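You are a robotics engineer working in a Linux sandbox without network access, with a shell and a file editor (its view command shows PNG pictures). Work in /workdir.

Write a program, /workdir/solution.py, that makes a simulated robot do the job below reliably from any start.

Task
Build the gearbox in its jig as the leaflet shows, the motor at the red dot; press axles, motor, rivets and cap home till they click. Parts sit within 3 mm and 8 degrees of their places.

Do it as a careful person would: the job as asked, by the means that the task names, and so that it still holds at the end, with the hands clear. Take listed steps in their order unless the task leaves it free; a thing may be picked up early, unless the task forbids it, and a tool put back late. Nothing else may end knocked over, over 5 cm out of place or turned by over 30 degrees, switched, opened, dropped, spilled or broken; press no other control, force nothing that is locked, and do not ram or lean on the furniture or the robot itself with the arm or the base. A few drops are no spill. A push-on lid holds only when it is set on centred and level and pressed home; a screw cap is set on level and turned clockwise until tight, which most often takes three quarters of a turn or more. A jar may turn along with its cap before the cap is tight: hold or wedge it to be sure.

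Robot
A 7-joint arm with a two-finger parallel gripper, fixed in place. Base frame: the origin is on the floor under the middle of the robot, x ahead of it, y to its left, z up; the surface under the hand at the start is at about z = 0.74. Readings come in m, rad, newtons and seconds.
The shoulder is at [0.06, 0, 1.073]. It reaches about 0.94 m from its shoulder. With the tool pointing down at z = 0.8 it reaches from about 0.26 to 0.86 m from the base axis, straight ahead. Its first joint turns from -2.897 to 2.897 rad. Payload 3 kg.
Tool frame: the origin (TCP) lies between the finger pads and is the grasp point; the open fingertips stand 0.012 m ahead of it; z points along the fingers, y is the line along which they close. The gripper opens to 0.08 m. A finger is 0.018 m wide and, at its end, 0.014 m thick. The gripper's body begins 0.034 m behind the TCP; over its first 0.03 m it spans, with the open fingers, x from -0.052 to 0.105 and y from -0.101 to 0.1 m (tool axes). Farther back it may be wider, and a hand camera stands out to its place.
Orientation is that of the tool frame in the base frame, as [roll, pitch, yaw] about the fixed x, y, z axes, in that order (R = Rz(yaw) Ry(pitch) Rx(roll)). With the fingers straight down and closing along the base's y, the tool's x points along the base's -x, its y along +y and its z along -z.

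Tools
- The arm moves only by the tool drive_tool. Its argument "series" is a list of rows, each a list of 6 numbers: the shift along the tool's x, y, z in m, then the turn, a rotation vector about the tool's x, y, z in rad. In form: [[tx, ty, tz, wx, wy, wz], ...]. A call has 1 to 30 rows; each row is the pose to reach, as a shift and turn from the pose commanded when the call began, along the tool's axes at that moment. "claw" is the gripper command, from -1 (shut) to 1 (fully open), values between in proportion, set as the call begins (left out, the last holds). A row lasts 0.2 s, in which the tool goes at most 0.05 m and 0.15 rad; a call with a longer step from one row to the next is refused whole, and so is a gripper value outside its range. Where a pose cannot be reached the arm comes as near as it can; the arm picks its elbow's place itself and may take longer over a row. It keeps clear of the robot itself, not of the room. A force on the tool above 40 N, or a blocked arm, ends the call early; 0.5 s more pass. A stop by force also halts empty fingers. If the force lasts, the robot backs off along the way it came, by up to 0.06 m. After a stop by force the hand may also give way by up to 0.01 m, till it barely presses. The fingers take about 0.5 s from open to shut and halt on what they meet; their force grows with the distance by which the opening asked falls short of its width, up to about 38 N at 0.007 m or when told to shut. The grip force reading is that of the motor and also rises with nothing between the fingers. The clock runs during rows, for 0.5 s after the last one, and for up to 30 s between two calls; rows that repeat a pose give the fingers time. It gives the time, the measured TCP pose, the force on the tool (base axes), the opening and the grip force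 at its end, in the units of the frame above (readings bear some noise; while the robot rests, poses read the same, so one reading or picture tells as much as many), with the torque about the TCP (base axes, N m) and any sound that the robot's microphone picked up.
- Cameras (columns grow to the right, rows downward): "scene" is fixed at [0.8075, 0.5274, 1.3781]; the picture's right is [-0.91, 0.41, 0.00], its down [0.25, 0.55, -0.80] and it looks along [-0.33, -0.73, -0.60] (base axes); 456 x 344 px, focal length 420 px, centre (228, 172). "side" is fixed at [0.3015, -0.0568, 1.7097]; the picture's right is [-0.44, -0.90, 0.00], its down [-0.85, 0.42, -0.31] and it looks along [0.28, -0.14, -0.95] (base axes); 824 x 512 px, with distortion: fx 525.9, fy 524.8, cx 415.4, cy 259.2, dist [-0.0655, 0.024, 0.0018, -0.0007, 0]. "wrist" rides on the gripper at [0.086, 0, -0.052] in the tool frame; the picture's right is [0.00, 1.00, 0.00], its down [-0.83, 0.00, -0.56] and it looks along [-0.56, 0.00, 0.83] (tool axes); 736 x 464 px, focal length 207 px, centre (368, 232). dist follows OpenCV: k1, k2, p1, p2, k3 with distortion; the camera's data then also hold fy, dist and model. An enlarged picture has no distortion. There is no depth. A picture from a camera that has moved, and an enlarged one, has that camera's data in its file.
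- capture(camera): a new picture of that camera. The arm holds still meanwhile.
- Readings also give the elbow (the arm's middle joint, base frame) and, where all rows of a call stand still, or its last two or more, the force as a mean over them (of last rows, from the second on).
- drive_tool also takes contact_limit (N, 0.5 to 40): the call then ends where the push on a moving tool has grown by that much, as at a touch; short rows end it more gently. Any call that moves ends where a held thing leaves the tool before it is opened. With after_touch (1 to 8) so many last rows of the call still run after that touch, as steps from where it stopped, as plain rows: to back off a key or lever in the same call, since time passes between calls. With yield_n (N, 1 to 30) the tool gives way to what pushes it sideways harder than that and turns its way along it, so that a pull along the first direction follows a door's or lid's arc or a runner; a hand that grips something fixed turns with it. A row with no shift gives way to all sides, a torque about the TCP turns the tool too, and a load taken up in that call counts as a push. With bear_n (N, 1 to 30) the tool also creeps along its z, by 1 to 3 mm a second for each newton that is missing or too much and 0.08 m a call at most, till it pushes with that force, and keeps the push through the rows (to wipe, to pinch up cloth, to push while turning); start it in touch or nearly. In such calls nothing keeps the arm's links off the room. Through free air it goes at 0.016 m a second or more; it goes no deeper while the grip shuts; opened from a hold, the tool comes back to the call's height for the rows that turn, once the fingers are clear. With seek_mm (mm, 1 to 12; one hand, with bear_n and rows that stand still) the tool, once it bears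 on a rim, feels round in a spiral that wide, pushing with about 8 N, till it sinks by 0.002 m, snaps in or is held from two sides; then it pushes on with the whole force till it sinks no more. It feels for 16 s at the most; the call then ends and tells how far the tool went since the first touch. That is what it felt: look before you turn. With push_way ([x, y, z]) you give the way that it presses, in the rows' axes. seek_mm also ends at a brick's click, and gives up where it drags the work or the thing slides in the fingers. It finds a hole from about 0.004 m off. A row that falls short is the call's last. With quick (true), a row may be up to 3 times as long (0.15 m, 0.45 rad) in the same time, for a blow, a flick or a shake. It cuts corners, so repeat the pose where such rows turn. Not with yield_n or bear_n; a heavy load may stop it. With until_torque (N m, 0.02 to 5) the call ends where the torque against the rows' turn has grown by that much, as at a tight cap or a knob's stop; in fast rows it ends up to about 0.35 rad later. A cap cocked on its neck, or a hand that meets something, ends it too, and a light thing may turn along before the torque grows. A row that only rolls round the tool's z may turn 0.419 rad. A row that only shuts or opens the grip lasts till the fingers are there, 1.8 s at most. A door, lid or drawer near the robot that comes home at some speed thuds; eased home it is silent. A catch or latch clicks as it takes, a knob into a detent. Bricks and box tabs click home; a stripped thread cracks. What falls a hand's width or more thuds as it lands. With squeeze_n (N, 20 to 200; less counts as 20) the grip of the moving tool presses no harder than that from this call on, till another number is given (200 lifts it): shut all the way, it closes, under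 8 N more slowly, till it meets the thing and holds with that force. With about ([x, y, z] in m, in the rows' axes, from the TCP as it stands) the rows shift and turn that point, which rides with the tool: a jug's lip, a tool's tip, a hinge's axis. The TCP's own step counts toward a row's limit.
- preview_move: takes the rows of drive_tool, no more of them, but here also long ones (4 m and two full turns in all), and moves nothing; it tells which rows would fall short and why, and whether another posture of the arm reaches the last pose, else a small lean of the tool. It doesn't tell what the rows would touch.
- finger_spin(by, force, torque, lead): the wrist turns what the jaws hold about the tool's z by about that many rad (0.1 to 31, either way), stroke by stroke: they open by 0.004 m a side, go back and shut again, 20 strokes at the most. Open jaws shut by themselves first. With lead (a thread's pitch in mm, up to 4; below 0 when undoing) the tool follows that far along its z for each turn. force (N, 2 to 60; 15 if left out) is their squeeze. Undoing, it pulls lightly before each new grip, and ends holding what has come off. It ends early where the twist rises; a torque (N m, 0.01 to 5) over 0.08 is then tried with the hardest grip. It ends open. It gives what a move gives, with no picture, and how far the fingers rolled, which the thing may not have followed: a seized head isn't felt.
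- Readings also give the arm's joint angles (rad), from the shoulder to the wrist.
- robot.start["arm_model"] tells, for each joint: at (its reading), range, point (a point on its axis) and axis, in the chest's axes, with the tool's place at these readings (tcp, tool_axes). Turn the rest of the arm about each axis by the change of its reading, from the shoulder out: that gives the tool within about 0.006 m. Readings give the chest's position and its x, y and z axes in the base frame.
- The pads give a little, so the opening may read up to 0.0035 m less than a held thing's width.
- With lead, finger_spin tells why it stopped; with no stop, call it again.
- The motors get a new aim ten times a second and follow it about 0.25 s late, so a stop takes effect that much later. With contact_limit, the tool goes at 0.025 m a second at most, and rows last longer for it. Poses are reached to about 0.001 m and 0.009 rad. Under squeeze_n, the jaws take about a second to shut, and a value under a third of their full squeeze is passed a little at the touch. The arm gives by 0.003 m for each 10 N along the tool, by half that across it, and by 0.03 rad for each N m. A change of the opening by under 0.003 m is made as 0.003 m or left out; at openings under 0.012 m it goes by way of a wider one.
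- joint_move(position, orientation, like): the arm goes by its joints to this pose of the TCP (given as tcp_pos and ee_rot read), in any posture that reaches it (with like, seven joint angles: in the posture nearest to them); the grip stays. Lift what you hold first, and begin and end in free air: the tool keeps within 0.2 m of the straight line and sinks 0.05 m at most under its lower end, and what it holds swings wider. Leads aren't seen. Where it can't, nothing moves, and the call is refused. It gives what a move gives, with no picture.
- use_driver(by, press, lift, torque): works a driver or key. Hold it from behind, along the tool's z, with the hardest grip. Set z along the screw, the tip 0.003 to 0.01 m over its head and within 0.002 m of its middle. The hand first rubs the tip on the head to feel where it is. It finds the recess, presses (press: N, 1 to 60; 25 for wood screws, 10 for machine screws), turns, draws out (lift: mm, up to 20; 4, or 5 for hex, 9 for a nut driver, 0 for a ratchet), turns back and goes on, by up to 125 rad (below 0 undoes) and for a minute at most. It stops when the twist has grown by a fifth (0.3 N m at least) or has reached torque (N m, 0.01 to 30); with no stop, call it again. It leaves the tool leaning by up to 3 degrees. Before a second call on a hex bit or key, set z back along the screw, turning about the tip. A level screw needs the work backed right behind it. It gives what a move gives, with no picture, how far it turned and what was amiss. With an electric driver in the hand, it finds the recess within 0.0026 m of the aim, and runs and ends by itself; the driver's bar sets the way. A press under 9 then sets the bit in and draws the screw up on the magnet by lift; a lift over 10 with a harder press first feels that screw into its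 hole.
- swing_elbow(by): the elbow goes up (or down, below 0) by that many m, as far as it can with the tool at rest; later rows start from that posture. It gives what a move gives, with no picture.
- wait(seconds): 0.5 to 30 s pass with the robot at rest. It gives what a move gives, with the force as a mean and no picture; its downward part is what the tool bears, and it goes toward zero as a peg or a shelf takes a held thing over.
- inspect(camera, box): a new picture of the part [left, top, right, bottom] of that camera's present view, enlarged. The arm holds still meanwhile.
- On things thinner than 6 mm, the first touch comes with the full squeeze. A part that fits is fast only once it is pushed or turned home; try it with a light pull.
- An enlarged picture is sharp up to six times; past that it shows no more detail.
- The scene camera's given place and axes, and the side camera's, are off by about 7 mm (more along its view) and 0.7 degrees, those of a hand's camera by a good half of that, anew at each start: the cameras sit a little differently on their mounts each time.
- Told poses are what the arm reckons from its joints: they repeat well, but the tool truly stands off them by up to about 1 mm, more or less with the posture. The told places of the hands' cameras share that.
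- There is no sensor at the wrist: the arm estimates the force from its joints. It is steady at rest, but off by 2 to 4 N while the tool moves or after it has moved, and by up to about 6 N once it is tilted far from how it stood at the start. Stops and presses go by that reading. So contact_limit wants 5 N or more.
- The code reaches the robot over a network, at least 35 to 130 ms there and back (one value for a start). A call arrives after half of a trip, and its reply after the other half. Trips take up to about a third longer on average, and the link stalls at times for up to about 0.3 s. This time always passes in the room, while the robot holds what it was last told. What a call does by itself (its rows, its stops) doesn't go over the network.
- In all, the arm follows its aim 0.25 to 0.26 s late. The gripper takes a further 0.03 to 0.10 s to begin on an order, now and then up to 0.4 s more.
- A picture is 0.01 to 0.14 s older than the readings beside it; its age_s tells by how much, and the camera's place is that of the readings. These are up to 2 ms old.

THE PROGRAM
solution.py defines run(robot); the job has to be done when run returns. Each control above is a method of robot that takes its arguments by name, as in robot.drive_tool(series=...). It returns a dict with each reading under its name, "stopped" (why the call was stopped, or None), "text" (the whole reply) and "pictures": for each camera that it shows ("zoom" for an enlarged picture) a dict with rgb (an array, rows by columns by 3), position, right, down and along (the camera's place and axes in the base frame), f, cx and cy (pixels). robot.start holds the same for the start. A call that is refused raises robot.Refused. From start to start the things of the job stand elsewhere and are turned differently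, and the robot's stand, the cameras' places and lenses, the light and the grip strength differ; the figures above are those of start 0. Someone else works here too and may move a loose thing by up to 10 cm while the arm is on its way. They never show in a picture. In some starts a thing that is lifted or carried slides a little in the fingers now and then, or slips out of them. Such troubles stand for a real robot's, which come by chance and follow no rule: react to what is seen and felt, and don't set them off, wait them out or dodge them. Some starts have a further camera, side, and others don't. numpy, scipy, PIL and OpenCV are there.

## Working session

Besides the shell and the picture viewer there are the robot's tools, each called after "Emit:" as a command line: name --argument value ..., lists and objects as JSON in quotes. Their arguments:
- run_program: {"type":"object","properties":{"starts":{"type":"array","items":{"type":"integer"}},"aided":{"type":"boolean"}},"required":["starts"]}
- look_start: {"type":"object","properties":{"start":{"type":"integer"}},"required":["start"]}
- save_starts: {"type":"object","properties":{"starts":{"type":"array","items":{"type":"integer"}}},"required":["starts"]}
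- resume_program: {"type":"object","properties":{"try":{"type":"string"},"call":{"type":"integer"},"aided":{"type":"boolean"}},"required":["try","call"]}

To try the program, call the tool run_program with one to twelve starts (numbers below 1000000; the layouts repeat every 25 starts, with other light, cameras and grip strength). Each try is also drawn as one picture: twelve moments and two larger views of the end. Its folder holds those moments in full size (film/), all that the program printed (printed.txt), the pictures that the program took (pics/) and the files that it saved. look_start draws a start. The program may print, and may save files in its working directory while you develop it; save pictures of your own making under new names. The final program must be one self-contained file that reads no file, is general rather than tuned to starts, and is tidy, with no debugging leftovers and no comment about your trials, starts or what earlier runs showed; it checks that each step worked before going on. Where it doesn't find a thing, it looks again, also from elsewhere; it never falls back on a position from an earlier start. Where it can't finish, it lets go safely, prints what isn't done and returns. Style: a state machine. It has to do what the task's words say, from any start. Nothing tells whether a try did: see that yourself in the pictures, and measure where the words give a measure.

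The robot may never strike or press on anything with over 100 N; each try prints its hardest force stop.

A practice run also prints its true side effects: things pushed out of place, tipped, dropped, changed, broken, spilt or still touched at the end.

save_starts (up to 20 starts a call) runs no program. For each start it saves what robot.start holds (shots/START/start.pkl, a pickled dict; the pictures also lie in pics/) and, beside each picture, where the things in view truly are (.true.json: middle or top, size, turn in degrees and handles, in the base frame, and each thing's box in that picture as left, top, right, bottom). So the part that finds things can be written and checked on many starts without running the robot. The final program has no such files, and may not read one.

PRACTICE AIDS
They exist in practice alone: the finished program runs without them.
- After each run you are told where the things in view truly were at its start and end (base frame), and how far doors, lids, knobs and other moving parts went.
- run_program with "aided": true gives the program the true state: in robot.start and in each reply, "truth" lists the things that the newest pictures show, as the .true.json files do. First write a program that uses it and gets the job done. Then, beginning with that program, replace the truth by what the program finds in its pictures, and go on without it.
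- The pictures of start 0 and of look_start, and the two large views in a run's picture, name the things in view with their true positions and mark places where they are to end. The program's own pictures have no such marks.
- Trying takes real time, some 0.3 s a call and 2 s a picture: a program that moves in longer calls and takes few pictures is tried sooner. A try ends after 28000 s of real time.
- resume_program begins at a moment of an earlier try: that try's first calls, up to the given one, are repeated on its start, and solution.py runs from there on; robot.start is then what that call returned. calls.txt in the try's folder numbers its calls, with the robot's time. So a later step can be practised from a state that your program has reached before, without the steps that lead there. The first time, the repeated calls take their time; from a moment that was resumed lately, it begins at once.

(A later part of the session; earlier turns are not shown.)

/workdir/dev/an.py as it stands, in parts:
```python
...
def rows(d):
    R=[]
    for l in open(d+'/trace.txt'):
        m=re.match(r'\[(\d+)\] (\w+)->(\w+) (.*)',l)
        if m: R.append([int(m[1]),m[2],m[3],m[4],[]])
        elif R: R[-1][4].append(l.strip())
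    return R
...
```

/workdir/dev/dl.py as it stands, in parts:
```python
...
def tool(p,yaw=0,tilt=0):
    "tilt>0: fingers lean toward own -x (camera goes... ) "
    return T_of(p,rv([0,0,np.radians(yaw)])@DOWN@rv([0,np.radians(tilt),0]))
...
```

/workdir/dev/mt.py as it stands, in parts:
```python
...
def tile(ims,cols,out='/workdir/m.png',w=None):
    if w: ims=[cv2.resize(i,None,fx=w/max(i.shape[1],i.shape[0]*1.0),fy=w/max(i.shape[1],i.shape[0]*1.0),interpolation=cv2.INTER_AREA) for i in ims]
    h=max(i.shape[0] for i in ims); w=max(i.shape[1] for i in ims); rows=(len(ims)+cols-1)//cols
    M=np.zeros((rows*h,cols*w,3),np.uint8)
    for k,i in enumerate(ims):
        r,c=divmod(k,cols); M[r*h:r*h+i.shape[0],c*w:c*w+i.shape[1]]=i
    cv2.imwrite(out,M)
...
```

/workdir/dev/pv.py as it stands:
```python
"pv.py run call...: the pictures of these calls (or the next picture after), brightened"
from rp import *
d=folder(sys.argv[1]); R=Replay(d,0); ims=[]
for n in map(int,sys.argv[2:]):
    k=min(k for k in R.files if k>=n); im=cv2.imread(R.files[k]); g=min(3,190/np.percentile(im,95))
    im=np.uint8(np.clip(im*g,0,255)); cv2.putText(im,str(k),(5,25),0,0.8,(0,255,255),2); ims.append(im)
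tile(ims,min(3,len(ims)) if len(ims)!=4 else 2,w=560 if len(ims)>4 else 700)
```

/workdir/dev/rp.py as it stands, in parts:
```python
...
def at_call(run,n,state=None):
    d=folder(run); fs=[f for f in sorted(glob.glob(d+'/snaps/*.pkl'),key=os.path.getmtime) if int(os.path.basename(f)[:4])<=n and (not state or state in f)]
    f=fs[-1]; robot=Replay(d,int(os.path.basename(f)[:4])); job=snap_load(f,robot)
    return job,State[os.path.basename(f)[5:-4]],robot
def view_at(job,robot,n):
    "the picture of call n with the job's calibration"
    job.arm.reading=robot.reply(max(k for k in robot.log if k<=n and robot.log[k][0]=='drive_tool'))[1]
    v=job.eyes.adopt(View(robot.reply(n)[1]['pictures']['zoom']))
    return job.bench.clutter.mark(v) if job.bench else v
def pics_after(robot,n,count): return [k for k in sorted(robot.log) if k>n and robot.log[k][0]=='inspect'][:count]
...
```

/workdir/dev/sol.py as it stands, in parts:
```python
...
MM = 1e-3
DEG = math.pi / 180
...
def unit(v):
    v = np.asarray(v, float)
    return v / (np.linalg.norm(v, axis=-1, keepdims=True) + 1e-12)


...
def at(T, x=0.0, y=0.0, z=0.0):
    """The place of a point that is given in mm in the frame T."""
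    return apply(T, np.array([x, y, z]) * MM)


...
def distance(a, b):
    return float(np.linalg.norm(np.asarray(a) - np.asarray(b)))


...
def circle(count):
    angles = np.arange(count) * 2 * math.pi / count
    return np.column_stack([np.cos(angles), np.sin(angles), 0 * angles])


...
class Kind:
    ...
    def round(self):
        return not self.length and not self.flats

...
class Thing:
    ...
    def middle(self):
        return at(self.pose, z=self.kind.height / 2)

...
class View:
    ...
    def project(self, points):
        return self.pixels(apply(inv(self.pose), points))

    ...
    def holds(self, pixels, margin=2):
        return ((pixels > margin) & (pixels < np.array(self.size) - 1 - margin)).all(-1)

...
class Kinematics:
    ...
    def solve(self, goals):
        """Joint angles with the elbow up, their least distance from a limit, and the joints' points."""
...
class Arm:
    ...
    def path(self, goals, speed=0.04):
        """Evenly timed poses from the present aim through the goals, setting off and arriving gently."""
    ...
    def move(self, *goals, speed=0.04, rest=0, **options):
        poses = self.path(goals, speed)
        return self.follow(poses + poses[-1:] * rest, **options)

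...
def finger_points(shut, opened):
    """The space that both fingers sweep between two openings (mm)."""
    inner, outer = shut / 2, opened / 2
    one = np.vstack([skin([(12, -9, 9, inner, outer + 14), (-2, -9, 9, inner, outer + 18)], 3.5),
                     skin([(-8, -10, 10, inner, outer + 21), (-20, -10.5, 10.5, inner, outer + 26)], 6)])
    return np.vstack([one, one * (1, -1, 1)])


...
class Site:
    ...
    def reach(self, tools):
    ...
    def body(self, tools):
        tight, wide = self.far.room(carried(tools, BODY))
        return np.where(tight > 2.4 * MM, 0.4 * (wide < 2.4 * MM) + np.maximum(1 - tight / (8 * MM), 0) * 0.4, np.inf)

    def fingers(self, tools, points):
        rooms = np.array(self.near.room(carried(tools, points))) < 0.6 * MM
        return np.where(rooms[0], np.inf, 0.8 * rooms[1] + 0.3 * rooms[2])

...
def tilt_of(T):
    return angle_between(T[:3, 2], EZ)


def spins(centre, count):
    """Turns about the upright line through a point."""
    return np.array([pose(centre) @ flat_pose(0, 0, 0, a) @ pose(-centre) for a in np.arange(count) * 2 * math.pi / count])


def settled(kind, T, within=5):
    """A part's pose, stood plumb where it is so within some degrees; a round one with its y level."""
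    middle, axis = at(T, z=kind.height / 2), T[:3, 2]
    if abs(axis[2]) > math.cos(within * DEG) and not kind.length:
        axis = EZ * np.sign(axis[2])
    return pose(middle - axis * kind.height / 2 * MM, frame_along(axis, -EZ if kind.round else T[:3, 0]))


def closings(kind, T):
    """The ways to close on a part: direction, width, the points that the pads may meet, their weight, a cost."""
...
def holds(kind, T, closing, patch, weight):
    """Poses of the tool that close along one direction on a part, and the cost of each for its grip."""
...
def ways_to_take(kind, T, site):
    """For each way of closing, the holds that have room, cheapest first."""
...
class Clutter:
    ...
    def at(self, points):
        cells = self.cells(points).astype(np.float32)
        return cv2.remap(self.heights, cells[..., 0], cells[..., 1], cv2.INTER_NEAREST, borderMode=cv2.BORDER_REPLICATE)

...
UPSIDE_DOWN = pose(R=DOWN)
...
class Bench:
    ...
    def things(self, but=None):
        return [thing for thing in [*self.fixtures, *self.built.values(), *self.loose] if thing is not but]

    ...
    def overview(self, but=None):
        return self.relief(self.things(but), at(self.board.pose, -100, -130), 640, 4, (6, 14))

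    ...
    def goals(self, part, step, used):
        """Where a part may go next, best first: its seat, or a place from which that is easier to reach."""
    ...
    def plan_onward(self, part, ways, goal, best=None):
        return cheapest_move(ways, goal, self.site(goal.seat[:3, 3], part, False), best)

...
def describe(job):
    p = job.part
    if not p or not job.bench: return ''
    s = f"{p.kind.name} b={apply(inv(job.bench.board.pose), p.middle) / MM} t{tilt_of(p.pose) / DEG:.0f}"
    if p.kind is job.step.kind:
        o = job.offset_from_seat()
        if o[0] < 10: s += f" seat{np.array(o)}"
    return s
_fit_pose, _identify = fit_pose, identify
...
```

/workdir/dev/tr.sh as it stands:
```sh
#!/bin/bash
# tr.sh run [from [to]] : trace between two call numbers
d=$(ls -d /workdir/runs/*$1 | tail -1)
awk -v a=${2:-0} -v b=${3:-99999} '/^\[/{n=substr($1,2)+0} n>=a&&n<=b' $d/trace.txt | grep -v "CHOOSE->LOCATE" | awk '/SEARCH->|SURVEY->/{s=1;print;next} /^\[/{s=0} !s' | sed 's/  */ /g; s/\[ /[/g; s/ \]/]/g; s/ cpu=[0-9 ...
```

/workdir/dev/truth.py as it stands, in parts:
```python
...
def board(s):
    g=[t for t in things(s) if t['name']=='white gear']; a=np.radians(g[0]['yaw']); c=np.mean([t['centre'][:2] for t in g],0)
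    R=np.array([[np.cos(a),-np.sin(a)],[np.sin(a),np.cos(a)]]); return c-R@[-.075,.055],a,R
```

View /workdir/m.png

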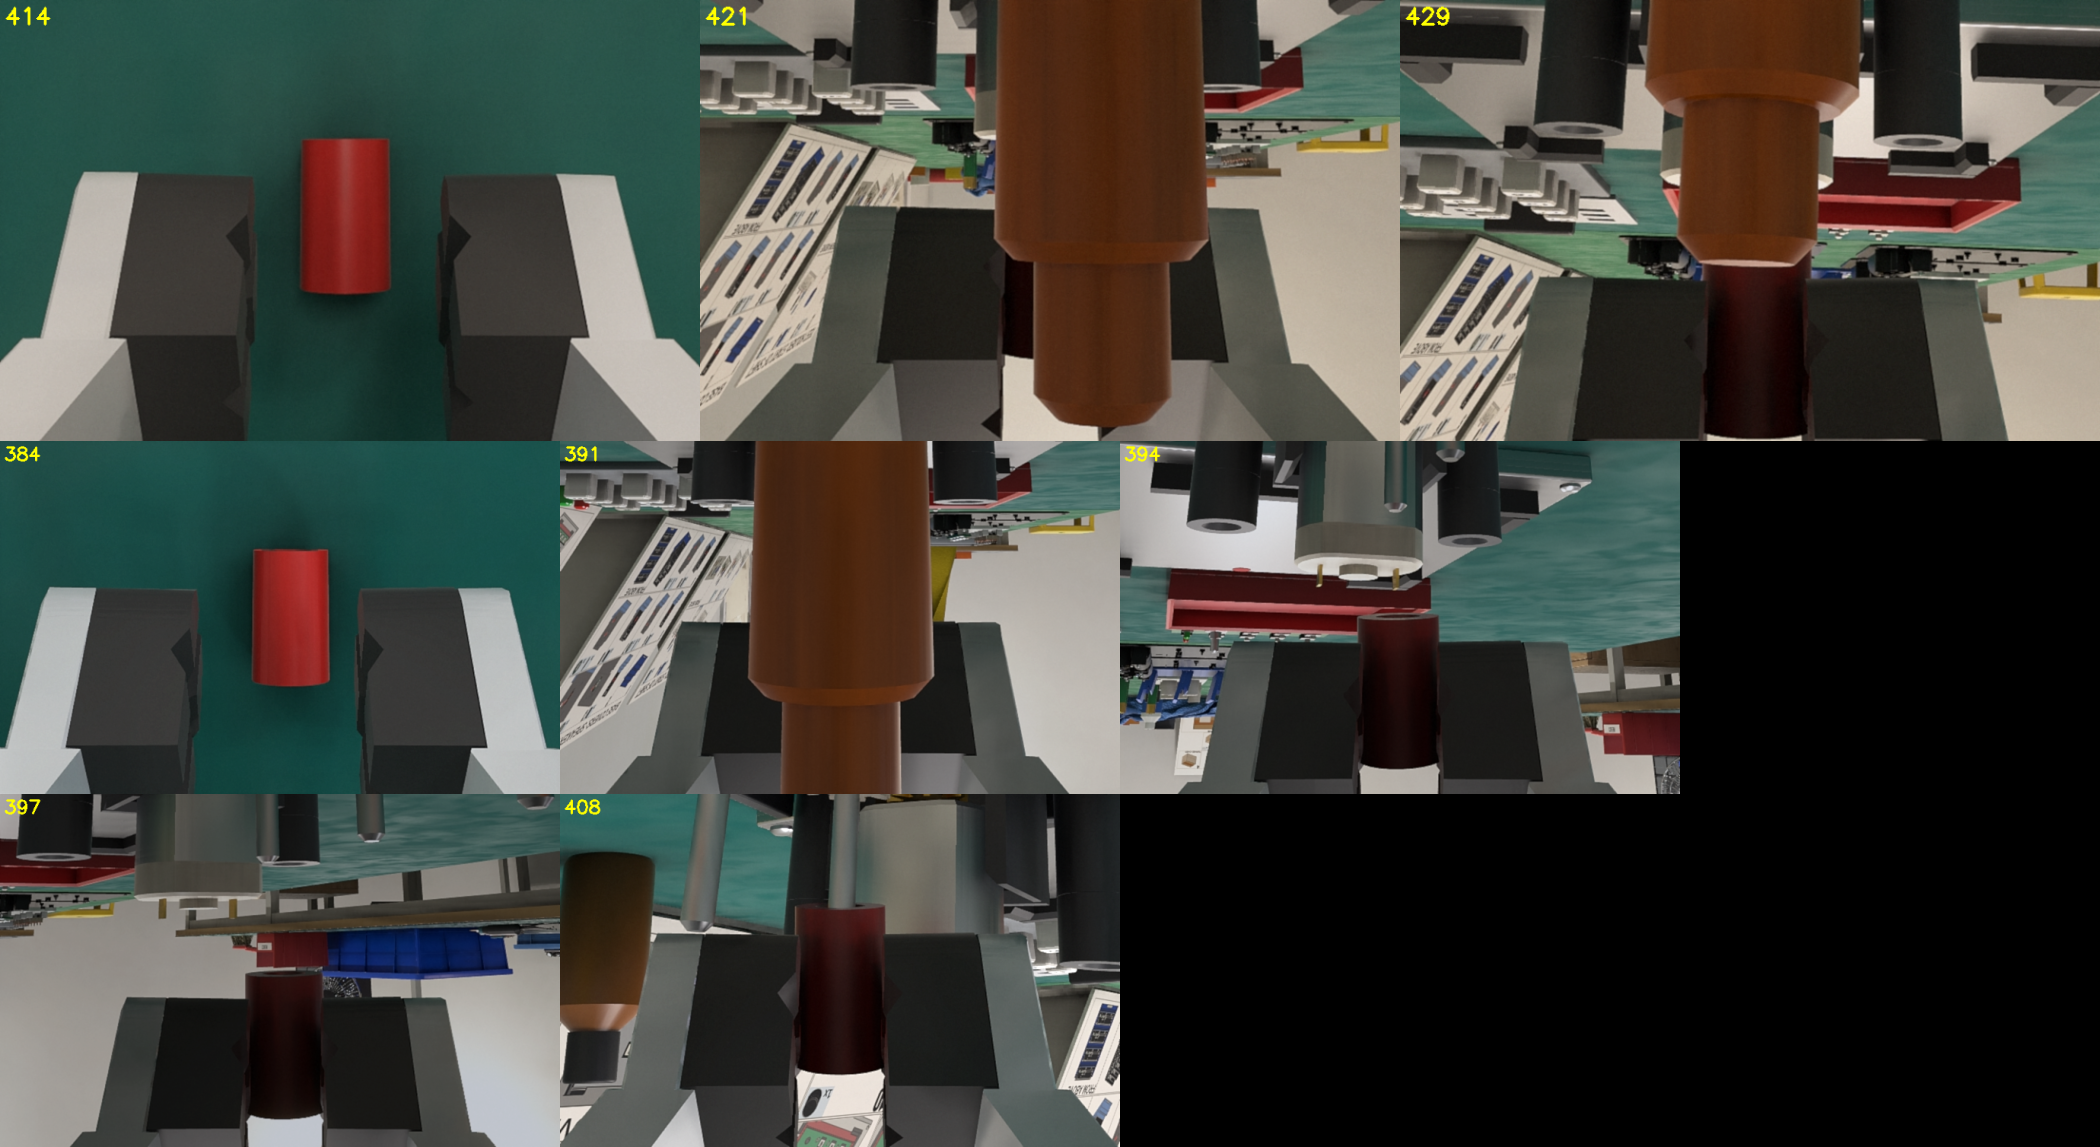

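```bash
cd /workdir; dev/tr.sh 021_start9 498 538 | cut -c1-170; cat dev/t36.py; cd dev; python fv.py 021_start9 505:ALIGN 513:ALIGN 521:ALIGN 535:LOCATE >/dev/null; python pv.py 021_start9 507 515 523 531 537 539 >/dev/null;  cp ../m.png ../m2.png; python pv.py 021_start7 568 570 > /dev/null
```

```text
[498] PLAN->PICK rivet b=[-100.44 -189.54 5.22] t88 goal=holder cost=7.5 w=9.5 rough=False tilt 48->40 lift=2.0 mid=[-1.97 0. 13.94] t=961
[498] PICK->CARRY rivet b=[-100.44 -189.54 5.22] t88 gap=8.4 t=976
 fit rivet met=0.78 d=[0.22 -0.58 0.01] r=[0.07 0. -0.48]
[504] CARRY->ALIGN rivet b=[-100.44 -189.54 5.22] t88 t=982
[505] ALIGN->INSERT rivet b=[53.9 -58.21 36.59] t0 t=984
 register met=0.63 d=[-0.53 -0.3 -0.38] r=-0.05
 hand 0.60 0.88 0.88 0.55 0.56 0.90 0.55 0.58 0.51 0.87 0.87 0.62 0.62 0.91 0.62 0.59 0.50 0.88 0.88 0.51 0.64 0.75 0.55 0.49 0.40 0.83 0.88 0.69 0.64 0.70 0.51 0.52 0.44
[508] INSERT->ALIGN rivet b=[53.9 -58.21 36.59] t0 t=992
 #509 ['contact_limit=7'] row 7: the force on the tool p=[656.8 -185.6 774.9] F=[3. 1. 1.] 
 #510 [] p=[656.7 -185.5 774.8] F=[3. 1. 7.] 
 #511 [] p=[656.5 -185.6 774.8] F=[5. 2. 9.] 
[513] ALIGN->INSERT rivet b=[53.85 -57.29 29.92] t0 t=995
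 register met=0.72 d=[-0.29 -0.4 -0.52] r=-0.03
 hand 0.82 0.88 0.88 0.52 0.46 0.47 0.79 0.79 d=[0.44 -0.02 -0.33] r=[-0.07 0.02 0.06]
[516] INSERT->ALIGN rivet b=[53.85 -57.29 29.92] t0 t=1002
 #517 ['contact_limit=7'] row 6: the force on the tool p=[656.3 -184.5 774.7] F=[2. 2. 1.] 
 #518 [] p=[656.4 -184.6 774.6] F=[1. 3. 8.] 
 #519 [] p=[656.4 -184.5 774.6] F=[4. 2. 10.] 
[521] ALIGN->INSERT rivet b=[53.6 -57.75 30.05] t0 t=1004
 register met=0.72 d=[-0.29 -0.11 -0.26] r=-0.05
 hand 0.80 0.88 0.88 0.43 0.39 0.44 0.81 0.78 d=[0.37 -0.01 -0.27] r=[0.03 0.05 -0.02]
[524] INSERT->ALIGN rivet b=[53.6 -57.75 30.05] t0 t=1012
 #525 ['contact_limit=7'] row 6: the force on the tool p=[656.9 -185. 774.9] F=[3. 2. 2.] 
 #526 [] p=[656.5 -185. 774.8] F=[4. 2. 9.] 
 #527 [] p=[656.4 -185. 774.7] F=[2. 2. 11.] 
[529] ALIGN->INSERT rivet b=[54.32 -57.95 30.01] t0 t=1014
 register met=0.73 d=[-0.3 -0.17 -0.32] r=-0.02
 hand 0.80 0.88 0.88 0.48 0.42 0.45 0.81 0.80 d=[0.31 -0. -0.23] r=[0.03 -0.03 -0.03]
[532] INSERT->RELEASE rivet b=[54.32 -57.95 30.01] t0 t=1016
 #533 ['contact_limit=7'] p=[657.5 -184.1 770.1] F=[1. 2. 7.] 
[533] RELEASE->LOCATE rivet b=[53.51 -57.72 19.02] t0 t=1020
[535] LOCATE->SEARCH rivet b=[53.51 -57.72 19.02] t0 t=1026
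 identify rivet score=0.36 d=[1.8 -1.85 -18.27] tilt=22
from t30 import *
job,st,robot=at_call('020_start11',358,'PLAN'); traced(job,st,robot,False); show_log(); m=job.move
if m: print(inv(job.bench.board.pose)@m.tool, job.arm.joints.solve([m.tool])[:2])
```

View /workdir/m2.png

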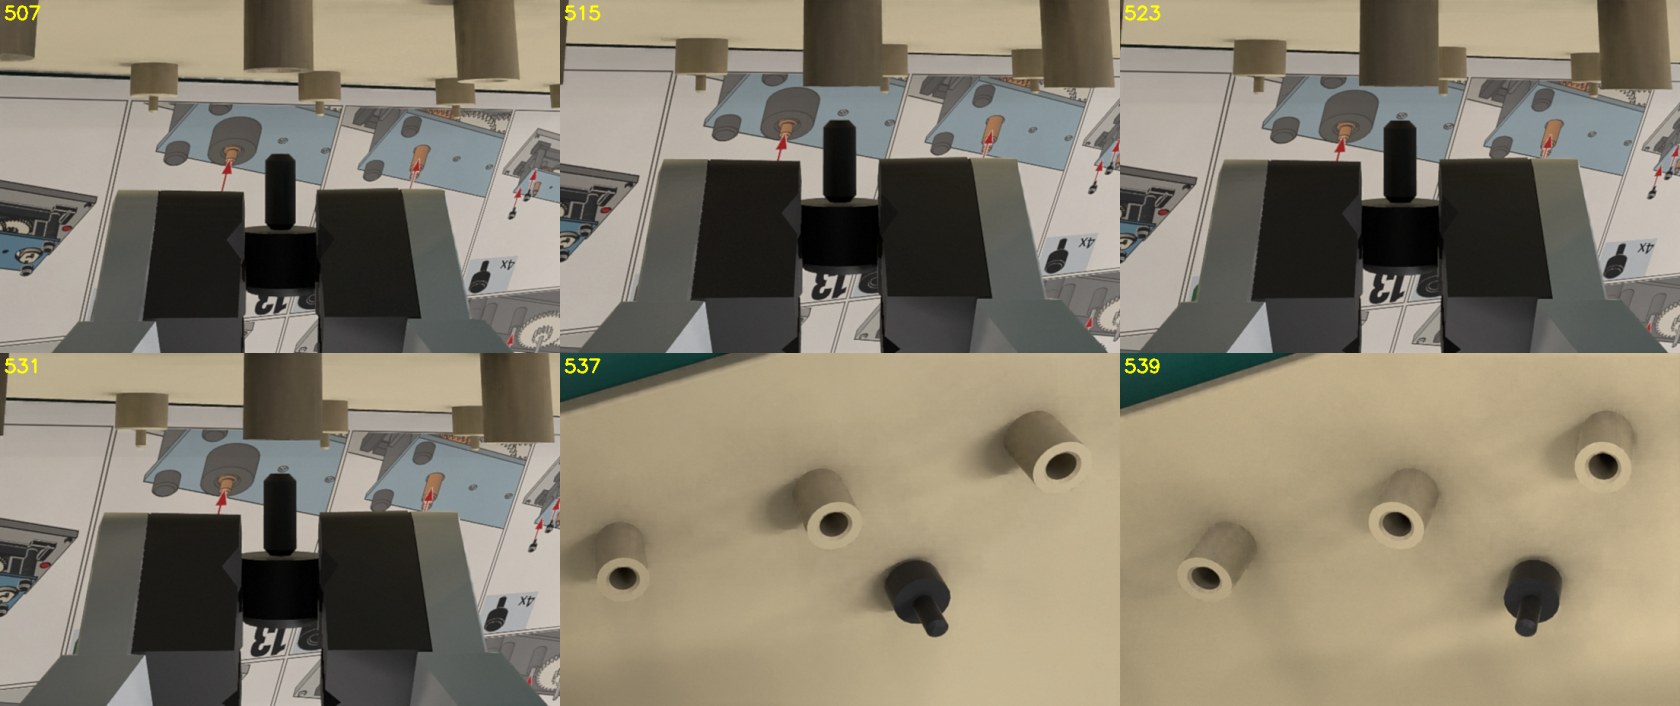

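View /workdir/m.png

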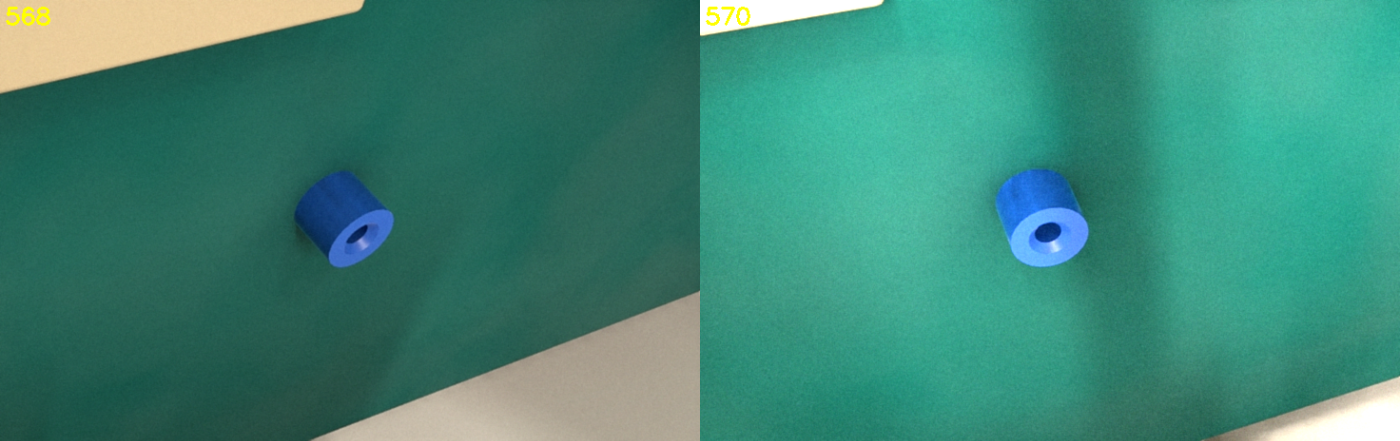

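```bash
cd /workdir/dev; cat > t43.py <<'E'
from rp import *
job,st,robot=at_call('021_start9',575,'PLAN'); b=job.bench; p=job.part; print(sol.describe(job))
site=b.site(p.middle,p); ways=[g for g in ways_to_take(p.kind,p.pose,site) if g]
for w in ways: print(len(w),[(round(g.cost,1),round(tilt_of(g.tool@UPSIDE_DOWN)/DEG)) for g in w[:5]], sorted({round(tilt_of(g.tool@UPSIDE_DOWN)/DEG*np.sign(g.tool[2,0])) for g in w}))
for goal in b.goals(p,job.step,job.tries):
    m=b.plan_onward(p,ways,goal); print(goal.name,m and m.cost)
job,st,robot=at_call('021_start7',570,'PLAN'); b=job.bench; p=job.part; print(sol.describe(job),p.middle,distance(p.middle[:2],b.joints.shoulder[:2]))
site=b.site(p.middle,p); T=settled(p.kind,p.pose); turns=spins(T[:3,3],24)
for closing,width,patch,weight,extra in closings(p.kind,T):
    tools,cost=holds(p.kind,T,closing,patch,weight); A=(turns@tools[:,None]).reshape(-1,4,4)
    r,bd,f=site.reach(A),site.body(A),site.fingers(A,finger_points(width,width+6))
    print(len(A),np.isfinite(r).sum(),np.isfinite(bd).sum(),np.isfinite(f).sum(),np.isfinite(r+bd).sum(),np.isfinite(r+f).sum())
    q,room,_=b.joints.solve(A[np.isfinite(bd+f)]); print('best room',np.sort(room)[-5:])
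h=b.overview().maps[0]; R=b.overview(); im=cv2.applyColorMap(np.uint8(np.clip((h-b.floor)/0.15,0,1)*255),cv2.COLORMAP_JET); c=(p.middle[:2]-R.origin)/R.cell; cv2.circle(im,tuple(map(int,c)),2,(255,255,255)); c=(b.joints.shoulder[:2]-R.origin)/R.cell; cv2.circle(im,tuple(map(int,c)),4,(255,255,255)); cv2.imwrite('/workdir/m.png',cv2.resize(im[::-1],None,fx=3,fy=3,interpolation=0))
E
python t43.py
```

```text
rivet b=[-328.428 -244.725    7.946] t180
292 [(np.float64(0.4), 0), (np.float64(0.4), 0), (np.float64(0.4), 0), (np.float64(0.5), 0), (np.float64(0.5), 0)] [-34, -30, -25, -20, -16, -12, -8, -4, 0, 4, 8, 12, 16, 20, 25, 30, 34, 38, 42, 45, 48, 50, 52]
seat None
holder None
holder None
lying None
blue sleeve b=[192.019  96.121   4.509] t0 [ 0.817 -0.42   0.744] 0.8655140374294774
25152 2218 0 13152 0 974
best room []
```

View /workdir/m.png

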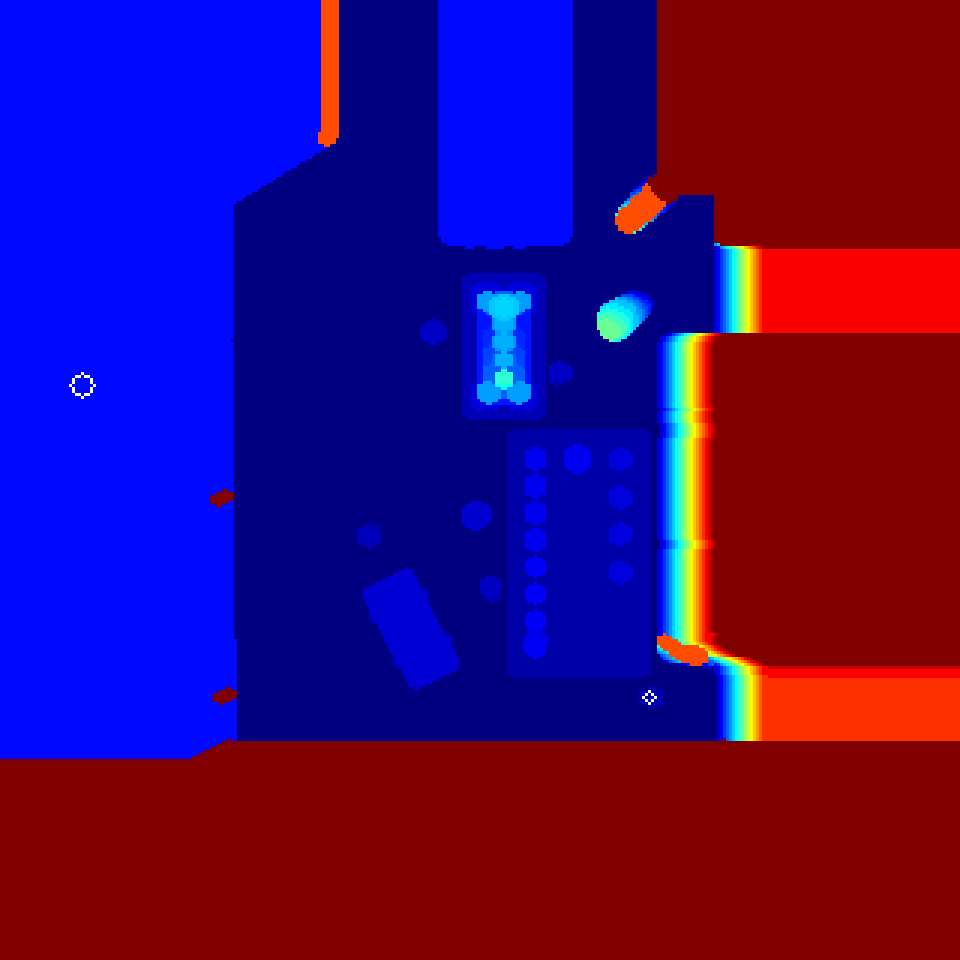

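```bash
cd /workdir/dev; cat > t44.py <<'E'
from rp import *
job,st,robot=at_call('021_start7',570,'PLAN'); b=job.bench
vs=job.first_views; ims=[]
for i in (3,4):
    v=vs[i]; im=v.rgb[:,:,::-1].copy()
    for x in range(100,260,20):
        for y in range(60,200,20):
            u=v.project(at(b.board.pose,x,y)); cv2.circle(im,tuple(map(int,u)),2,(255,0,255) if (x,y)!=(140,140) else (0,255,255),-1)
    ims.append(im)
ims.append(cv2.imread('/workdir/shots/7/pics/000_scene.png'))
ims.append(cv2.resize(cv2.applyColorMap(np.uint8(np.clip(b.clutter.heights/0.15,0,1)*255),cv2.COLORMAP_JET)[::-1],None,fx=3,fy=3,interpolation=0))
tile(ims,2,w=736)
E
python t44.py
```

```text
(no output)
```

View /workdir/m.png

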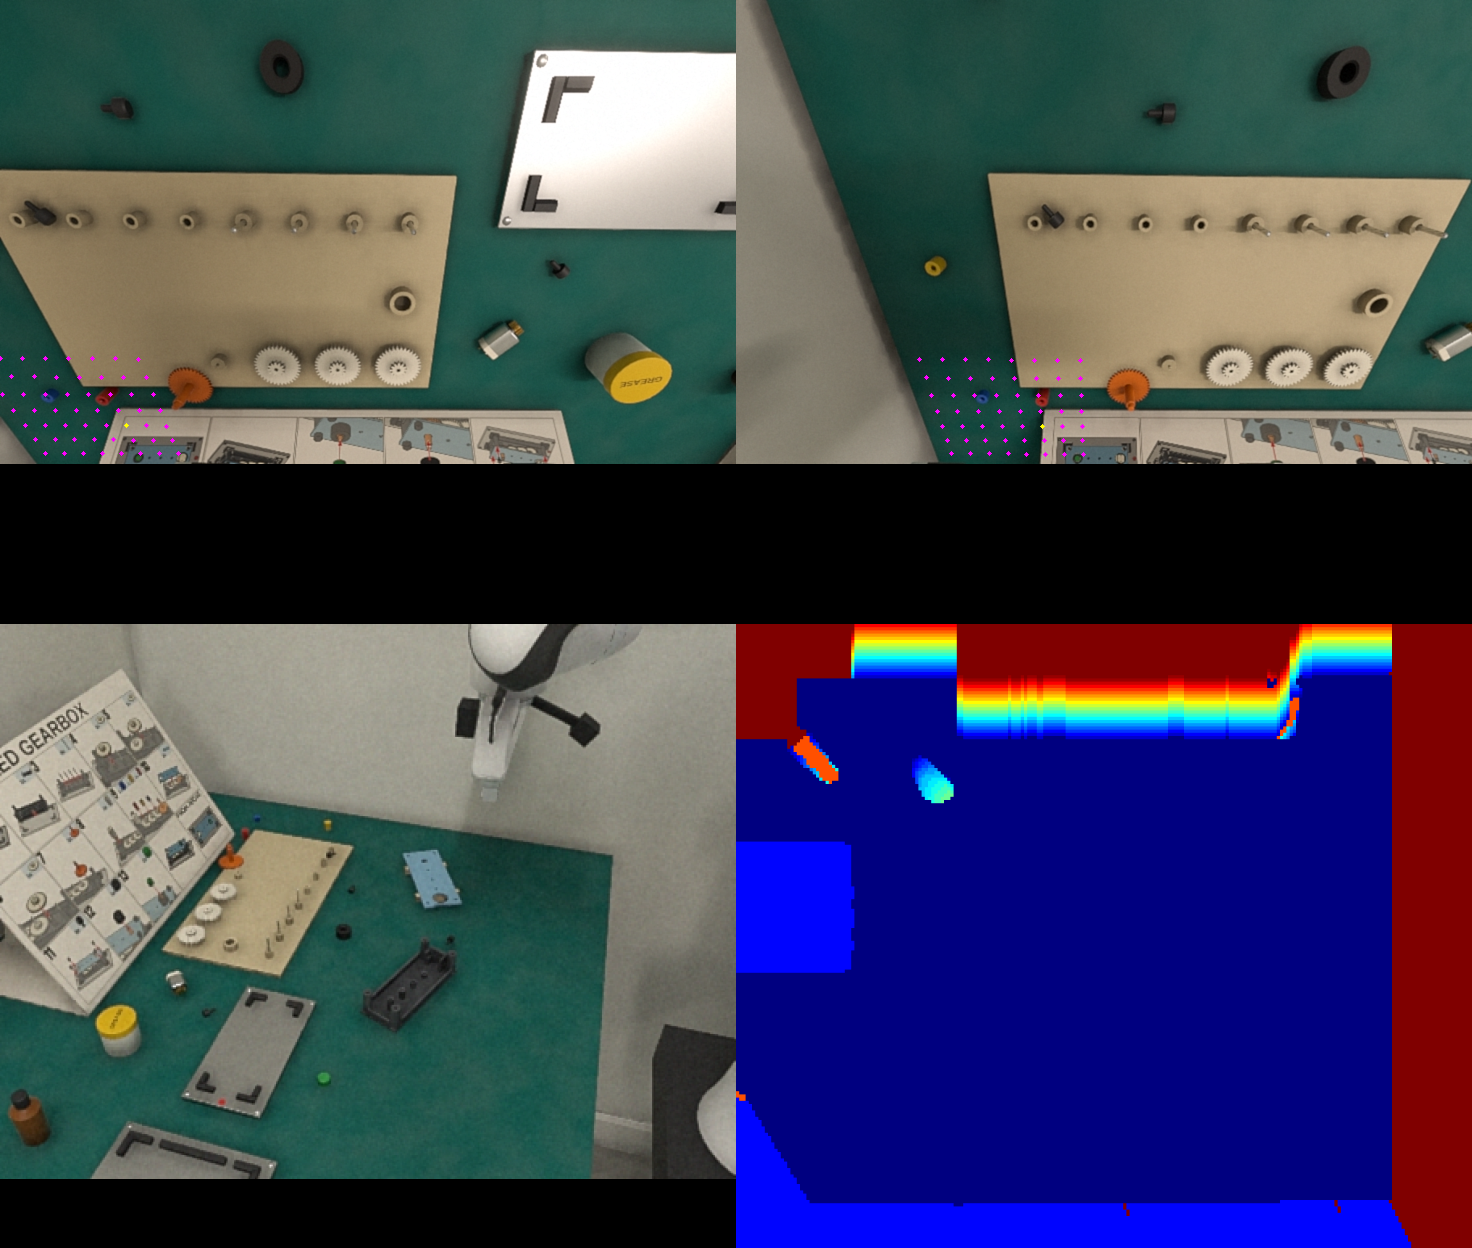

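```bash
cd /workdir/dev; cat > t45.py <<'E'
"size cue: free fit before the pick, along the ray, against the two-view pose"
from rp import *
from an import rows
import re,collections
out=collections.defaultdict(list)
for d in sorted(glob.glob('/workdir/runs/02[01]_start*')):
    if not os.path.exists(d+'/log.pkl'): continue
    R=rows(d)
    for i,(n,a,b,s,sub) in enumerate(R):
        if a=='PICK' and b=='CARRY' and any(k in s.split(' b=')[0] for k in sys.argv[1:]):
            try: j2,_,r2=at_call(d.split('/')[-1],n,'PICK')
            except Exception as e: continue
            kind=j2.part.kind; z=kind.height/2; k=pics_after(r2,n,1)[0]; v=view_at(j2,r2,k)
            so=[t.solid for t in j2.bench.things(j2.part)]
            T0,_=sol._fit_pose([v],kind,j2.move.part,(1.2,1.2,0.15,0.3,0.3,1),(1.2,0.8,0.5,0.35,0.25),so)
            F0=T0
            for _ in range(2): F0,met0=sol._fit_pose([v],kind,F0,(3,3,3,1,1,1),(0.5,0.35,0.25,0.15),so)
            ray=unit(at(T0,z=z)-v.eye); e=(at(F0,z=z)-at(T0,z=z))@ray/MM
            if met0>0.55: out[kind.name+(' lying' if 45<tilt_of(T0)/DEG<135 else '')].append(e)
for k,e in out.items(): print(k,len(e),'median %.2f mad %.2f'%(np.median(e),1.48*np.median(np.abs(e-np.median(e)))),np.round(e,1)[:24])
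E
python t45.py rivet motor sleeve cap roller axle
```

```text
red sleeve 13 median 0.15 mad 0.70 [ 0.2  0.2 -0.3 -0.2  0.2 -0.9 -0.4  0.6  0.4 -1.5  0.6  2.3 -0.5]
axle 56 median -0.21 mad 0.64 [ 1.8  0.3 -0.2  3.1 -0.6  2.1 -0.1 -0.2 -1.  -0.5 -0.  -0.  -1.4 -0.6  0.1 11.   0.   3.7 -1.8  2.1 -0.6  1.7 -1.3 -0.4]
motor lying 27 median 0.78 mad 0.66 [ 1.3  0.8  1.3  0.8  1.3  1.5 -1.1  0.3  1.2  0.6  0.6  2.   1.4  0.3  0.9  0.3  0.9  0.   1.1  1.4  0.6  0.9  0.3  0.7]
yellow sleeve 8 median -0.40 mad 0.58 [ 0.3  0.7 -0.3 -0.5 -0.5 -0.5  0.3 -1.1]
blue sleeve 6 median -0.04 mad 0.44 [ 0.2  1.2 -0.1 -0.  -0.4 -0.6]
rivet lying 32 median -2.63 mad 1.15 [-2.  -2.4 -2.3 -2.6 -3.   0.5 -3.4 -2.3 -3.2 -1.8 -3.4 -1.3 -7.2 -0.6 -3.5 -1.  -6.1 -2.1 -1.9 -2.8 -2.4 -3.4 -3.6 -2.9]
rivet 23 median -3.71 mad 0.34 [-3.8 -3.1 -2.7 -3.4 -4.  -4.5 -3.7 -3.6 -3.9 -3.6 -4.5 -3.9 -3.1 -2.6 -3.1 -3.5 -3.8 -4.2 -4.2 -3.7 -3.7 -3.6 -3.7]
roller 3 median -0.98 mad 0.05 [-0.2 -1.  -1. ]
cap 3 median 0.64 mad 0.01 [-0.4  0.6  0.6]
motor 5 median 1.07 mad 0.17 [1.2 1.2 1.1 0.6 0.7]
red sleeve lying 5 median -0.16 mad 0.13 [-0.5 -0.2 -0.1 -0.1 -0.3]
```

```bash
cd /workdir/dev; cat dims.py | head -50; cat ../src/b_shape.py
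```

```text
from fv import *
from scipy.optimize import minimize
def loc(run,n):
    job,st,robot=at_call(run,n,'LOCATE'); p=job.part; vs=[view_at(job,robot,k) for k in pics_after(robot,robot.n,2)]
    sol._quiet[0]+=1; sc,T=ib(p.kind,p.middle,vs,job.bench.things(p),job.bench.floor,p.pose); sol._quiet[0]-=1
    return job,vs,T
def measure(mk,dims,free,vs,T,spread=(2,2,2,.01,.01,.01),others=(),widths=(0.6,0.4,0.3,0.2,0.15,0.1,0.1)):
    "fit with shapes whose point count is frozen by a fixed sampling"
    d=dict(dims); sp=np.r_[np.array(spread[:3])*MM,np.array(spread[3:])*DEG,np.full(len(free),1.0)]; x=np.zeros(len(sp))
    D=lambda x:{**dims,**{f:dims[f]+x[6+i] for i,f in enumerate(free)}}
    for w in widths:
        S=mk(D(x)); To=nudged(T,x[:6]); G=[]
        for v in vs:
            pts,px,nr=seen_edges(v,S,To,others); eye=apply(inv(To),v.eye); J=np.zeros((len(pts),len(x)))
            for i in range(6): J[:,i]=((v.project(apply(nudged(T,x[:6]+1e-6*np.eye(6)[i]),pts))-px)*nr).sum(1)/1e-6
            allp=S.edges(eye)[0]; idx=[int(np.argmin(((allp-p)**2).sum(1))) for p in pts]
            for i in range(len(free)):
                for h in (1e-4,-1e-4):
                    a=mk(D(x+h*np.eye(len(x))[6+i])).edges(eye)[0]
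                    if len(a)==len(allp): J[:,6+i]=((v.project(apply(To,a[idx]))-px)*nr).sum(1)/h; break
            sg=max(w*v.f*MM/distance(v.eye,To[:3,3]),1.); G.append((J,*edge_peaks(v,px,nr,2.5*sg),np.full(len(pts),sg)))
        J,pk,st,sg=(np.concatenate(g) for g in zip(*G)); step=np.zeros(len(x))
        for _ in range(5):
            lk=st*np.exp(-.5*((pk-(J@step)[:,None])/sg[:,None])**2); W=lk/(lk.sum(1,keepdims=True)+.25)
            step=np.linalg.solve(J.T@(J*(W.sum(1)/sg**2)[:,None])+np.diag(sp**-2.),J.T@((W*pk).sum(1)/sg**2)-x/sp**2)
        x=x+step
    print('met',round(lk.max(1).mean(),2),{f:round(float(D(x)[f]),2) for f in free},end=' ')
    return D(x),nudged(T,x[:6])
# ---------------------------------------------------------------- solids

def circle(count):
    angles = np.arange(count) * 2 * math.pi / count
    return np.column_stack([np.cos(angles), np.sin(angles), 0 * angles])


class Shape:
    """A rigid body made of upright cones and prisms. Sizes are given in mm and kept in m."""

    def __init__(self, spacing=1.5, *colours):
        self.spacing = spacing * MM
        self.brush = colours
        self.colours = []
        self.cones = []
        self.prisms = []
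        self.outlines = []
        self.blocks = []
        self.points = np.zeros((0, 3))
        self.tangents = np.zeros((0, 3))

    def paint(self, *colours):
        """Sets the colours in which the next blocks may show."""
        self.brush = colours
        return self

    def _block(self, corners):
        self.blocks.append(np.array(corners) * MM)
        self.colours.append(self.brush)

    def _add(self, points, tangents):
        self.points = np.vstack([self.points, points])
        self.tangents = np.vstack([self.tangents, tangents])
        return self

    def ring(self, r, z, x=0.0, y=0.0):
        radial = circle(max(12, int(2 * math.pi * r * MM / self.spacing)))
        return self._add((radial * r + (x, y, z)) * MM, np.cross(EZ, radial))

    def line(self, a, b):
        a, b = np.array(a) * MM, np.array(b) * MM
        n = max(1, int(distance(a, b) / self.spacing))
        t = (np.arange(n)[:, None] + 0.5) / n
        return self._add(a + t * (b - a), np.tile(unit(b - a), (n, 1)))

    def cone(self, r, z0, z1, x=0.0, y=0.0, r1=None, rims=(True, True), outline=True):
        r1 = r if r1 is None else r1
        self.cones.append(np.array([x, y, r, r1, z0, z1]) * MM)
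        if outline:
            self.outlines.append((*self.cones[-1], 1.0))
        self._block(np.vstack([circle(20) * r + (x, y, z0), circle(20) * r1 + (x, y, z1)]))
        for drawn, radius, z in zip(rims, (r, r1), (z0, z1)):
            if drawn:
                self.ring(radius, z, x, y)
        return self

    def prism(self, corners, z0, z1, rims=(True, True), uprights=None):
        """Corners run counter-clockwise; uprights lists those whose upright edge shows."""
        corners = np.array(corners, float)
        following = np.roll(corners, -1, axis=0)
        normals = unit(np.column_stack([following[:, 1] - corners[:, 1], corners[:, 0] - following[:, 0]]))
        normals = np.vstack([np.column_stack([normals, 0 * normals[:, 0]]), -EZ, EZ])
        offsets = np.r_[(normals[:-2, :2] * corners).sum(1), -z0, z1] * MM
        self.prisms.append((normals, offsets))
        self._block([(*corner, z) for z in (z0, z1) for corner in corners])
        for i, (a, b) in enumerate(zip(corners, following)):
            for drawn, z in zip(rims, (z0, z1)):
                if drawn:
                    self.line((*a, z), (*b, z))
            if uprights is None or i in uprights:
                self.line((*a, z0), (*a, z1))
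        return self

    def box(self, xs, ys, zs, **options):
        (x0, x1), (y0, y1) = sorted(xs), sorted(ys)
        return self.prism([(x0, y0), (x1, y0), (x1, y1), (x0, y1)], *zs, **options)

    def barrel(self, r, half, z0, z1, rims=(True, True)):
        """A cylinder with two flats, at x = half and x = -half."""
        angles = np.linspace(-1, 1, 9) * math.asin(half / r)
        side = np.column_stack([-np.sin(angles), np.cos(angles)]) * r
        self.outlines.append((0.0, 0.0, r * MM, r * MM, z0 * MM, z1 * MM, half / r))
        return self.prism(np.vstack([side, -side]), z0, z1, rims, uprights=(0, 8, 9, 17))

    def teeth(self, count, z0, z1, phase=0.0):
        """A gear of module 1: its solid core, the top edges of its teeth and the feet of their tips."""
        r = count / 2
        flank = [(r - 1.25, 0.8 + count / 180), (r, 0.78), (r + 1, 0.35)]
        tooth = [(x, -y, 0) for x, y in flank] + [(x, y, 0) for x, y in flank[::-1]]
        corners = [rot(EZ * 2 * math.pi * (i + phase) / count) @ corner for i in range(count) for corner in tooth]
        for i, (a, b) in enumerate(zip(corners, corners[1:] + corners[:1])):
            for z in (z0, z1) if i % 6 == 2 and z0 == 0 else (z1,):
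                self.line(a + z * EZ, b + z * EZ)
        return self.cone(r - 1.25, z0, z1, rims=(False, False), outline=False)

    def include(self, other, shift=(0, 0, 0), rims=True):
        """Adds another body, shifted by some mm."""
        x, y, z = shift = np.array(shift) * MM
        self.cones += [cone + (x, y, 0, 0, z, z) for cone in other.cones]
        self.outlines += [np.add(outline, (x, y, 0, 0, z, z, 0)) for outline in other.outlines]
        self.prisms += [(normals, offsets + normals @ shift) for normals, offsets in other.prisms]
        return self._add(other.points + shift, other.tangents) if rims else self

    @cached_property
    def corners(self):
        return np.vstack(self.blocks)

    def edges(self, eye):
        """Points and tangents of all edges, with the cones' outlines as seen from eye."""
        points, tangents = [self.points], [self.tangents]
        for x, y, r0, r1, z0, z1, widest in self.outlines:
            away = math.hypot(eye[0] - x, eye[1] - y)
            cosine = (r0 + (r1 - r0) * (eye[2] - z0) / (z1 - z0)) / max(away, 1e-9)
            if abs(cosine) > 0.97:
                continue
            n = max(1, int((z1 - z0) / self.spacing))
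            t = (np.arange(n)[:, None] + 0.5) / n
            for side in (-1, 1):
                radial = direction(math.atan2(eye[1] - y, eye[0] - x) + side * math.acos(cosine))
                a, b = radial * r0 + (x, y, z0), radial * r1 + (x, y, z1)
                if abs(radial[0]) <= widest:
                    points.append(a + t * (b - a))
                    tangents.append(np.tile(unit(b - a), (n, 1)))
        return np.vstack(points), np.vstack(tangents)

    def hides(self, points, eye, grow=-0.15 * MM):
        """Which of the points this body hides from eye."""
        ray = eye - points
        hidden = np.zeros(len(points), bool)
        rise = np.where(np.abs(ray[:, 2]) < 1e-9, 1e-9, ray[:, 2])
        for x, y, r0, r1, z0, z1 in self.cones:
            ta, tb = (z0 - grow - points[:, 2]) / rise, (z1 + grow - points[:, 2]) / rise
            lo, hi = np.maximum(np.minimum(ta, tb), 0), np.minimum(np.maximum(ta, tb), 1)
            start = points[:, :2] - (x, y)
            nearest = -(start * ray[:, :2]).sum(1) / ((ray[:, :2] ** 2).sum(1) + 1e-12)
            t = np.clip(nearest, lo, np.maximum(lo, hi))
            radius = r0 + (r1 - r0) * np.clip((points[:, 2] + t * rise - z0) / (z1 - z0), 0, 1)
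            hidden |= (lo < hi) & (np.linalg.norm(start + t[:, None] * ray[:, :2], axis=1) < radius + grow)
        for normals, offsets in self.prisms:
            speed = ray @ normals.T
            speed[np.abs(speed) < 1e-12] = 1e-12
            t = (offsets + grow - points @ normals.T) / speed
            lo = np.where(speed < 0, t, 0).max(1).clip(0)
            hidden |= lo < np.where(speed > 0, t, 1).min(1).clip(None, 1)
        return hidden
```

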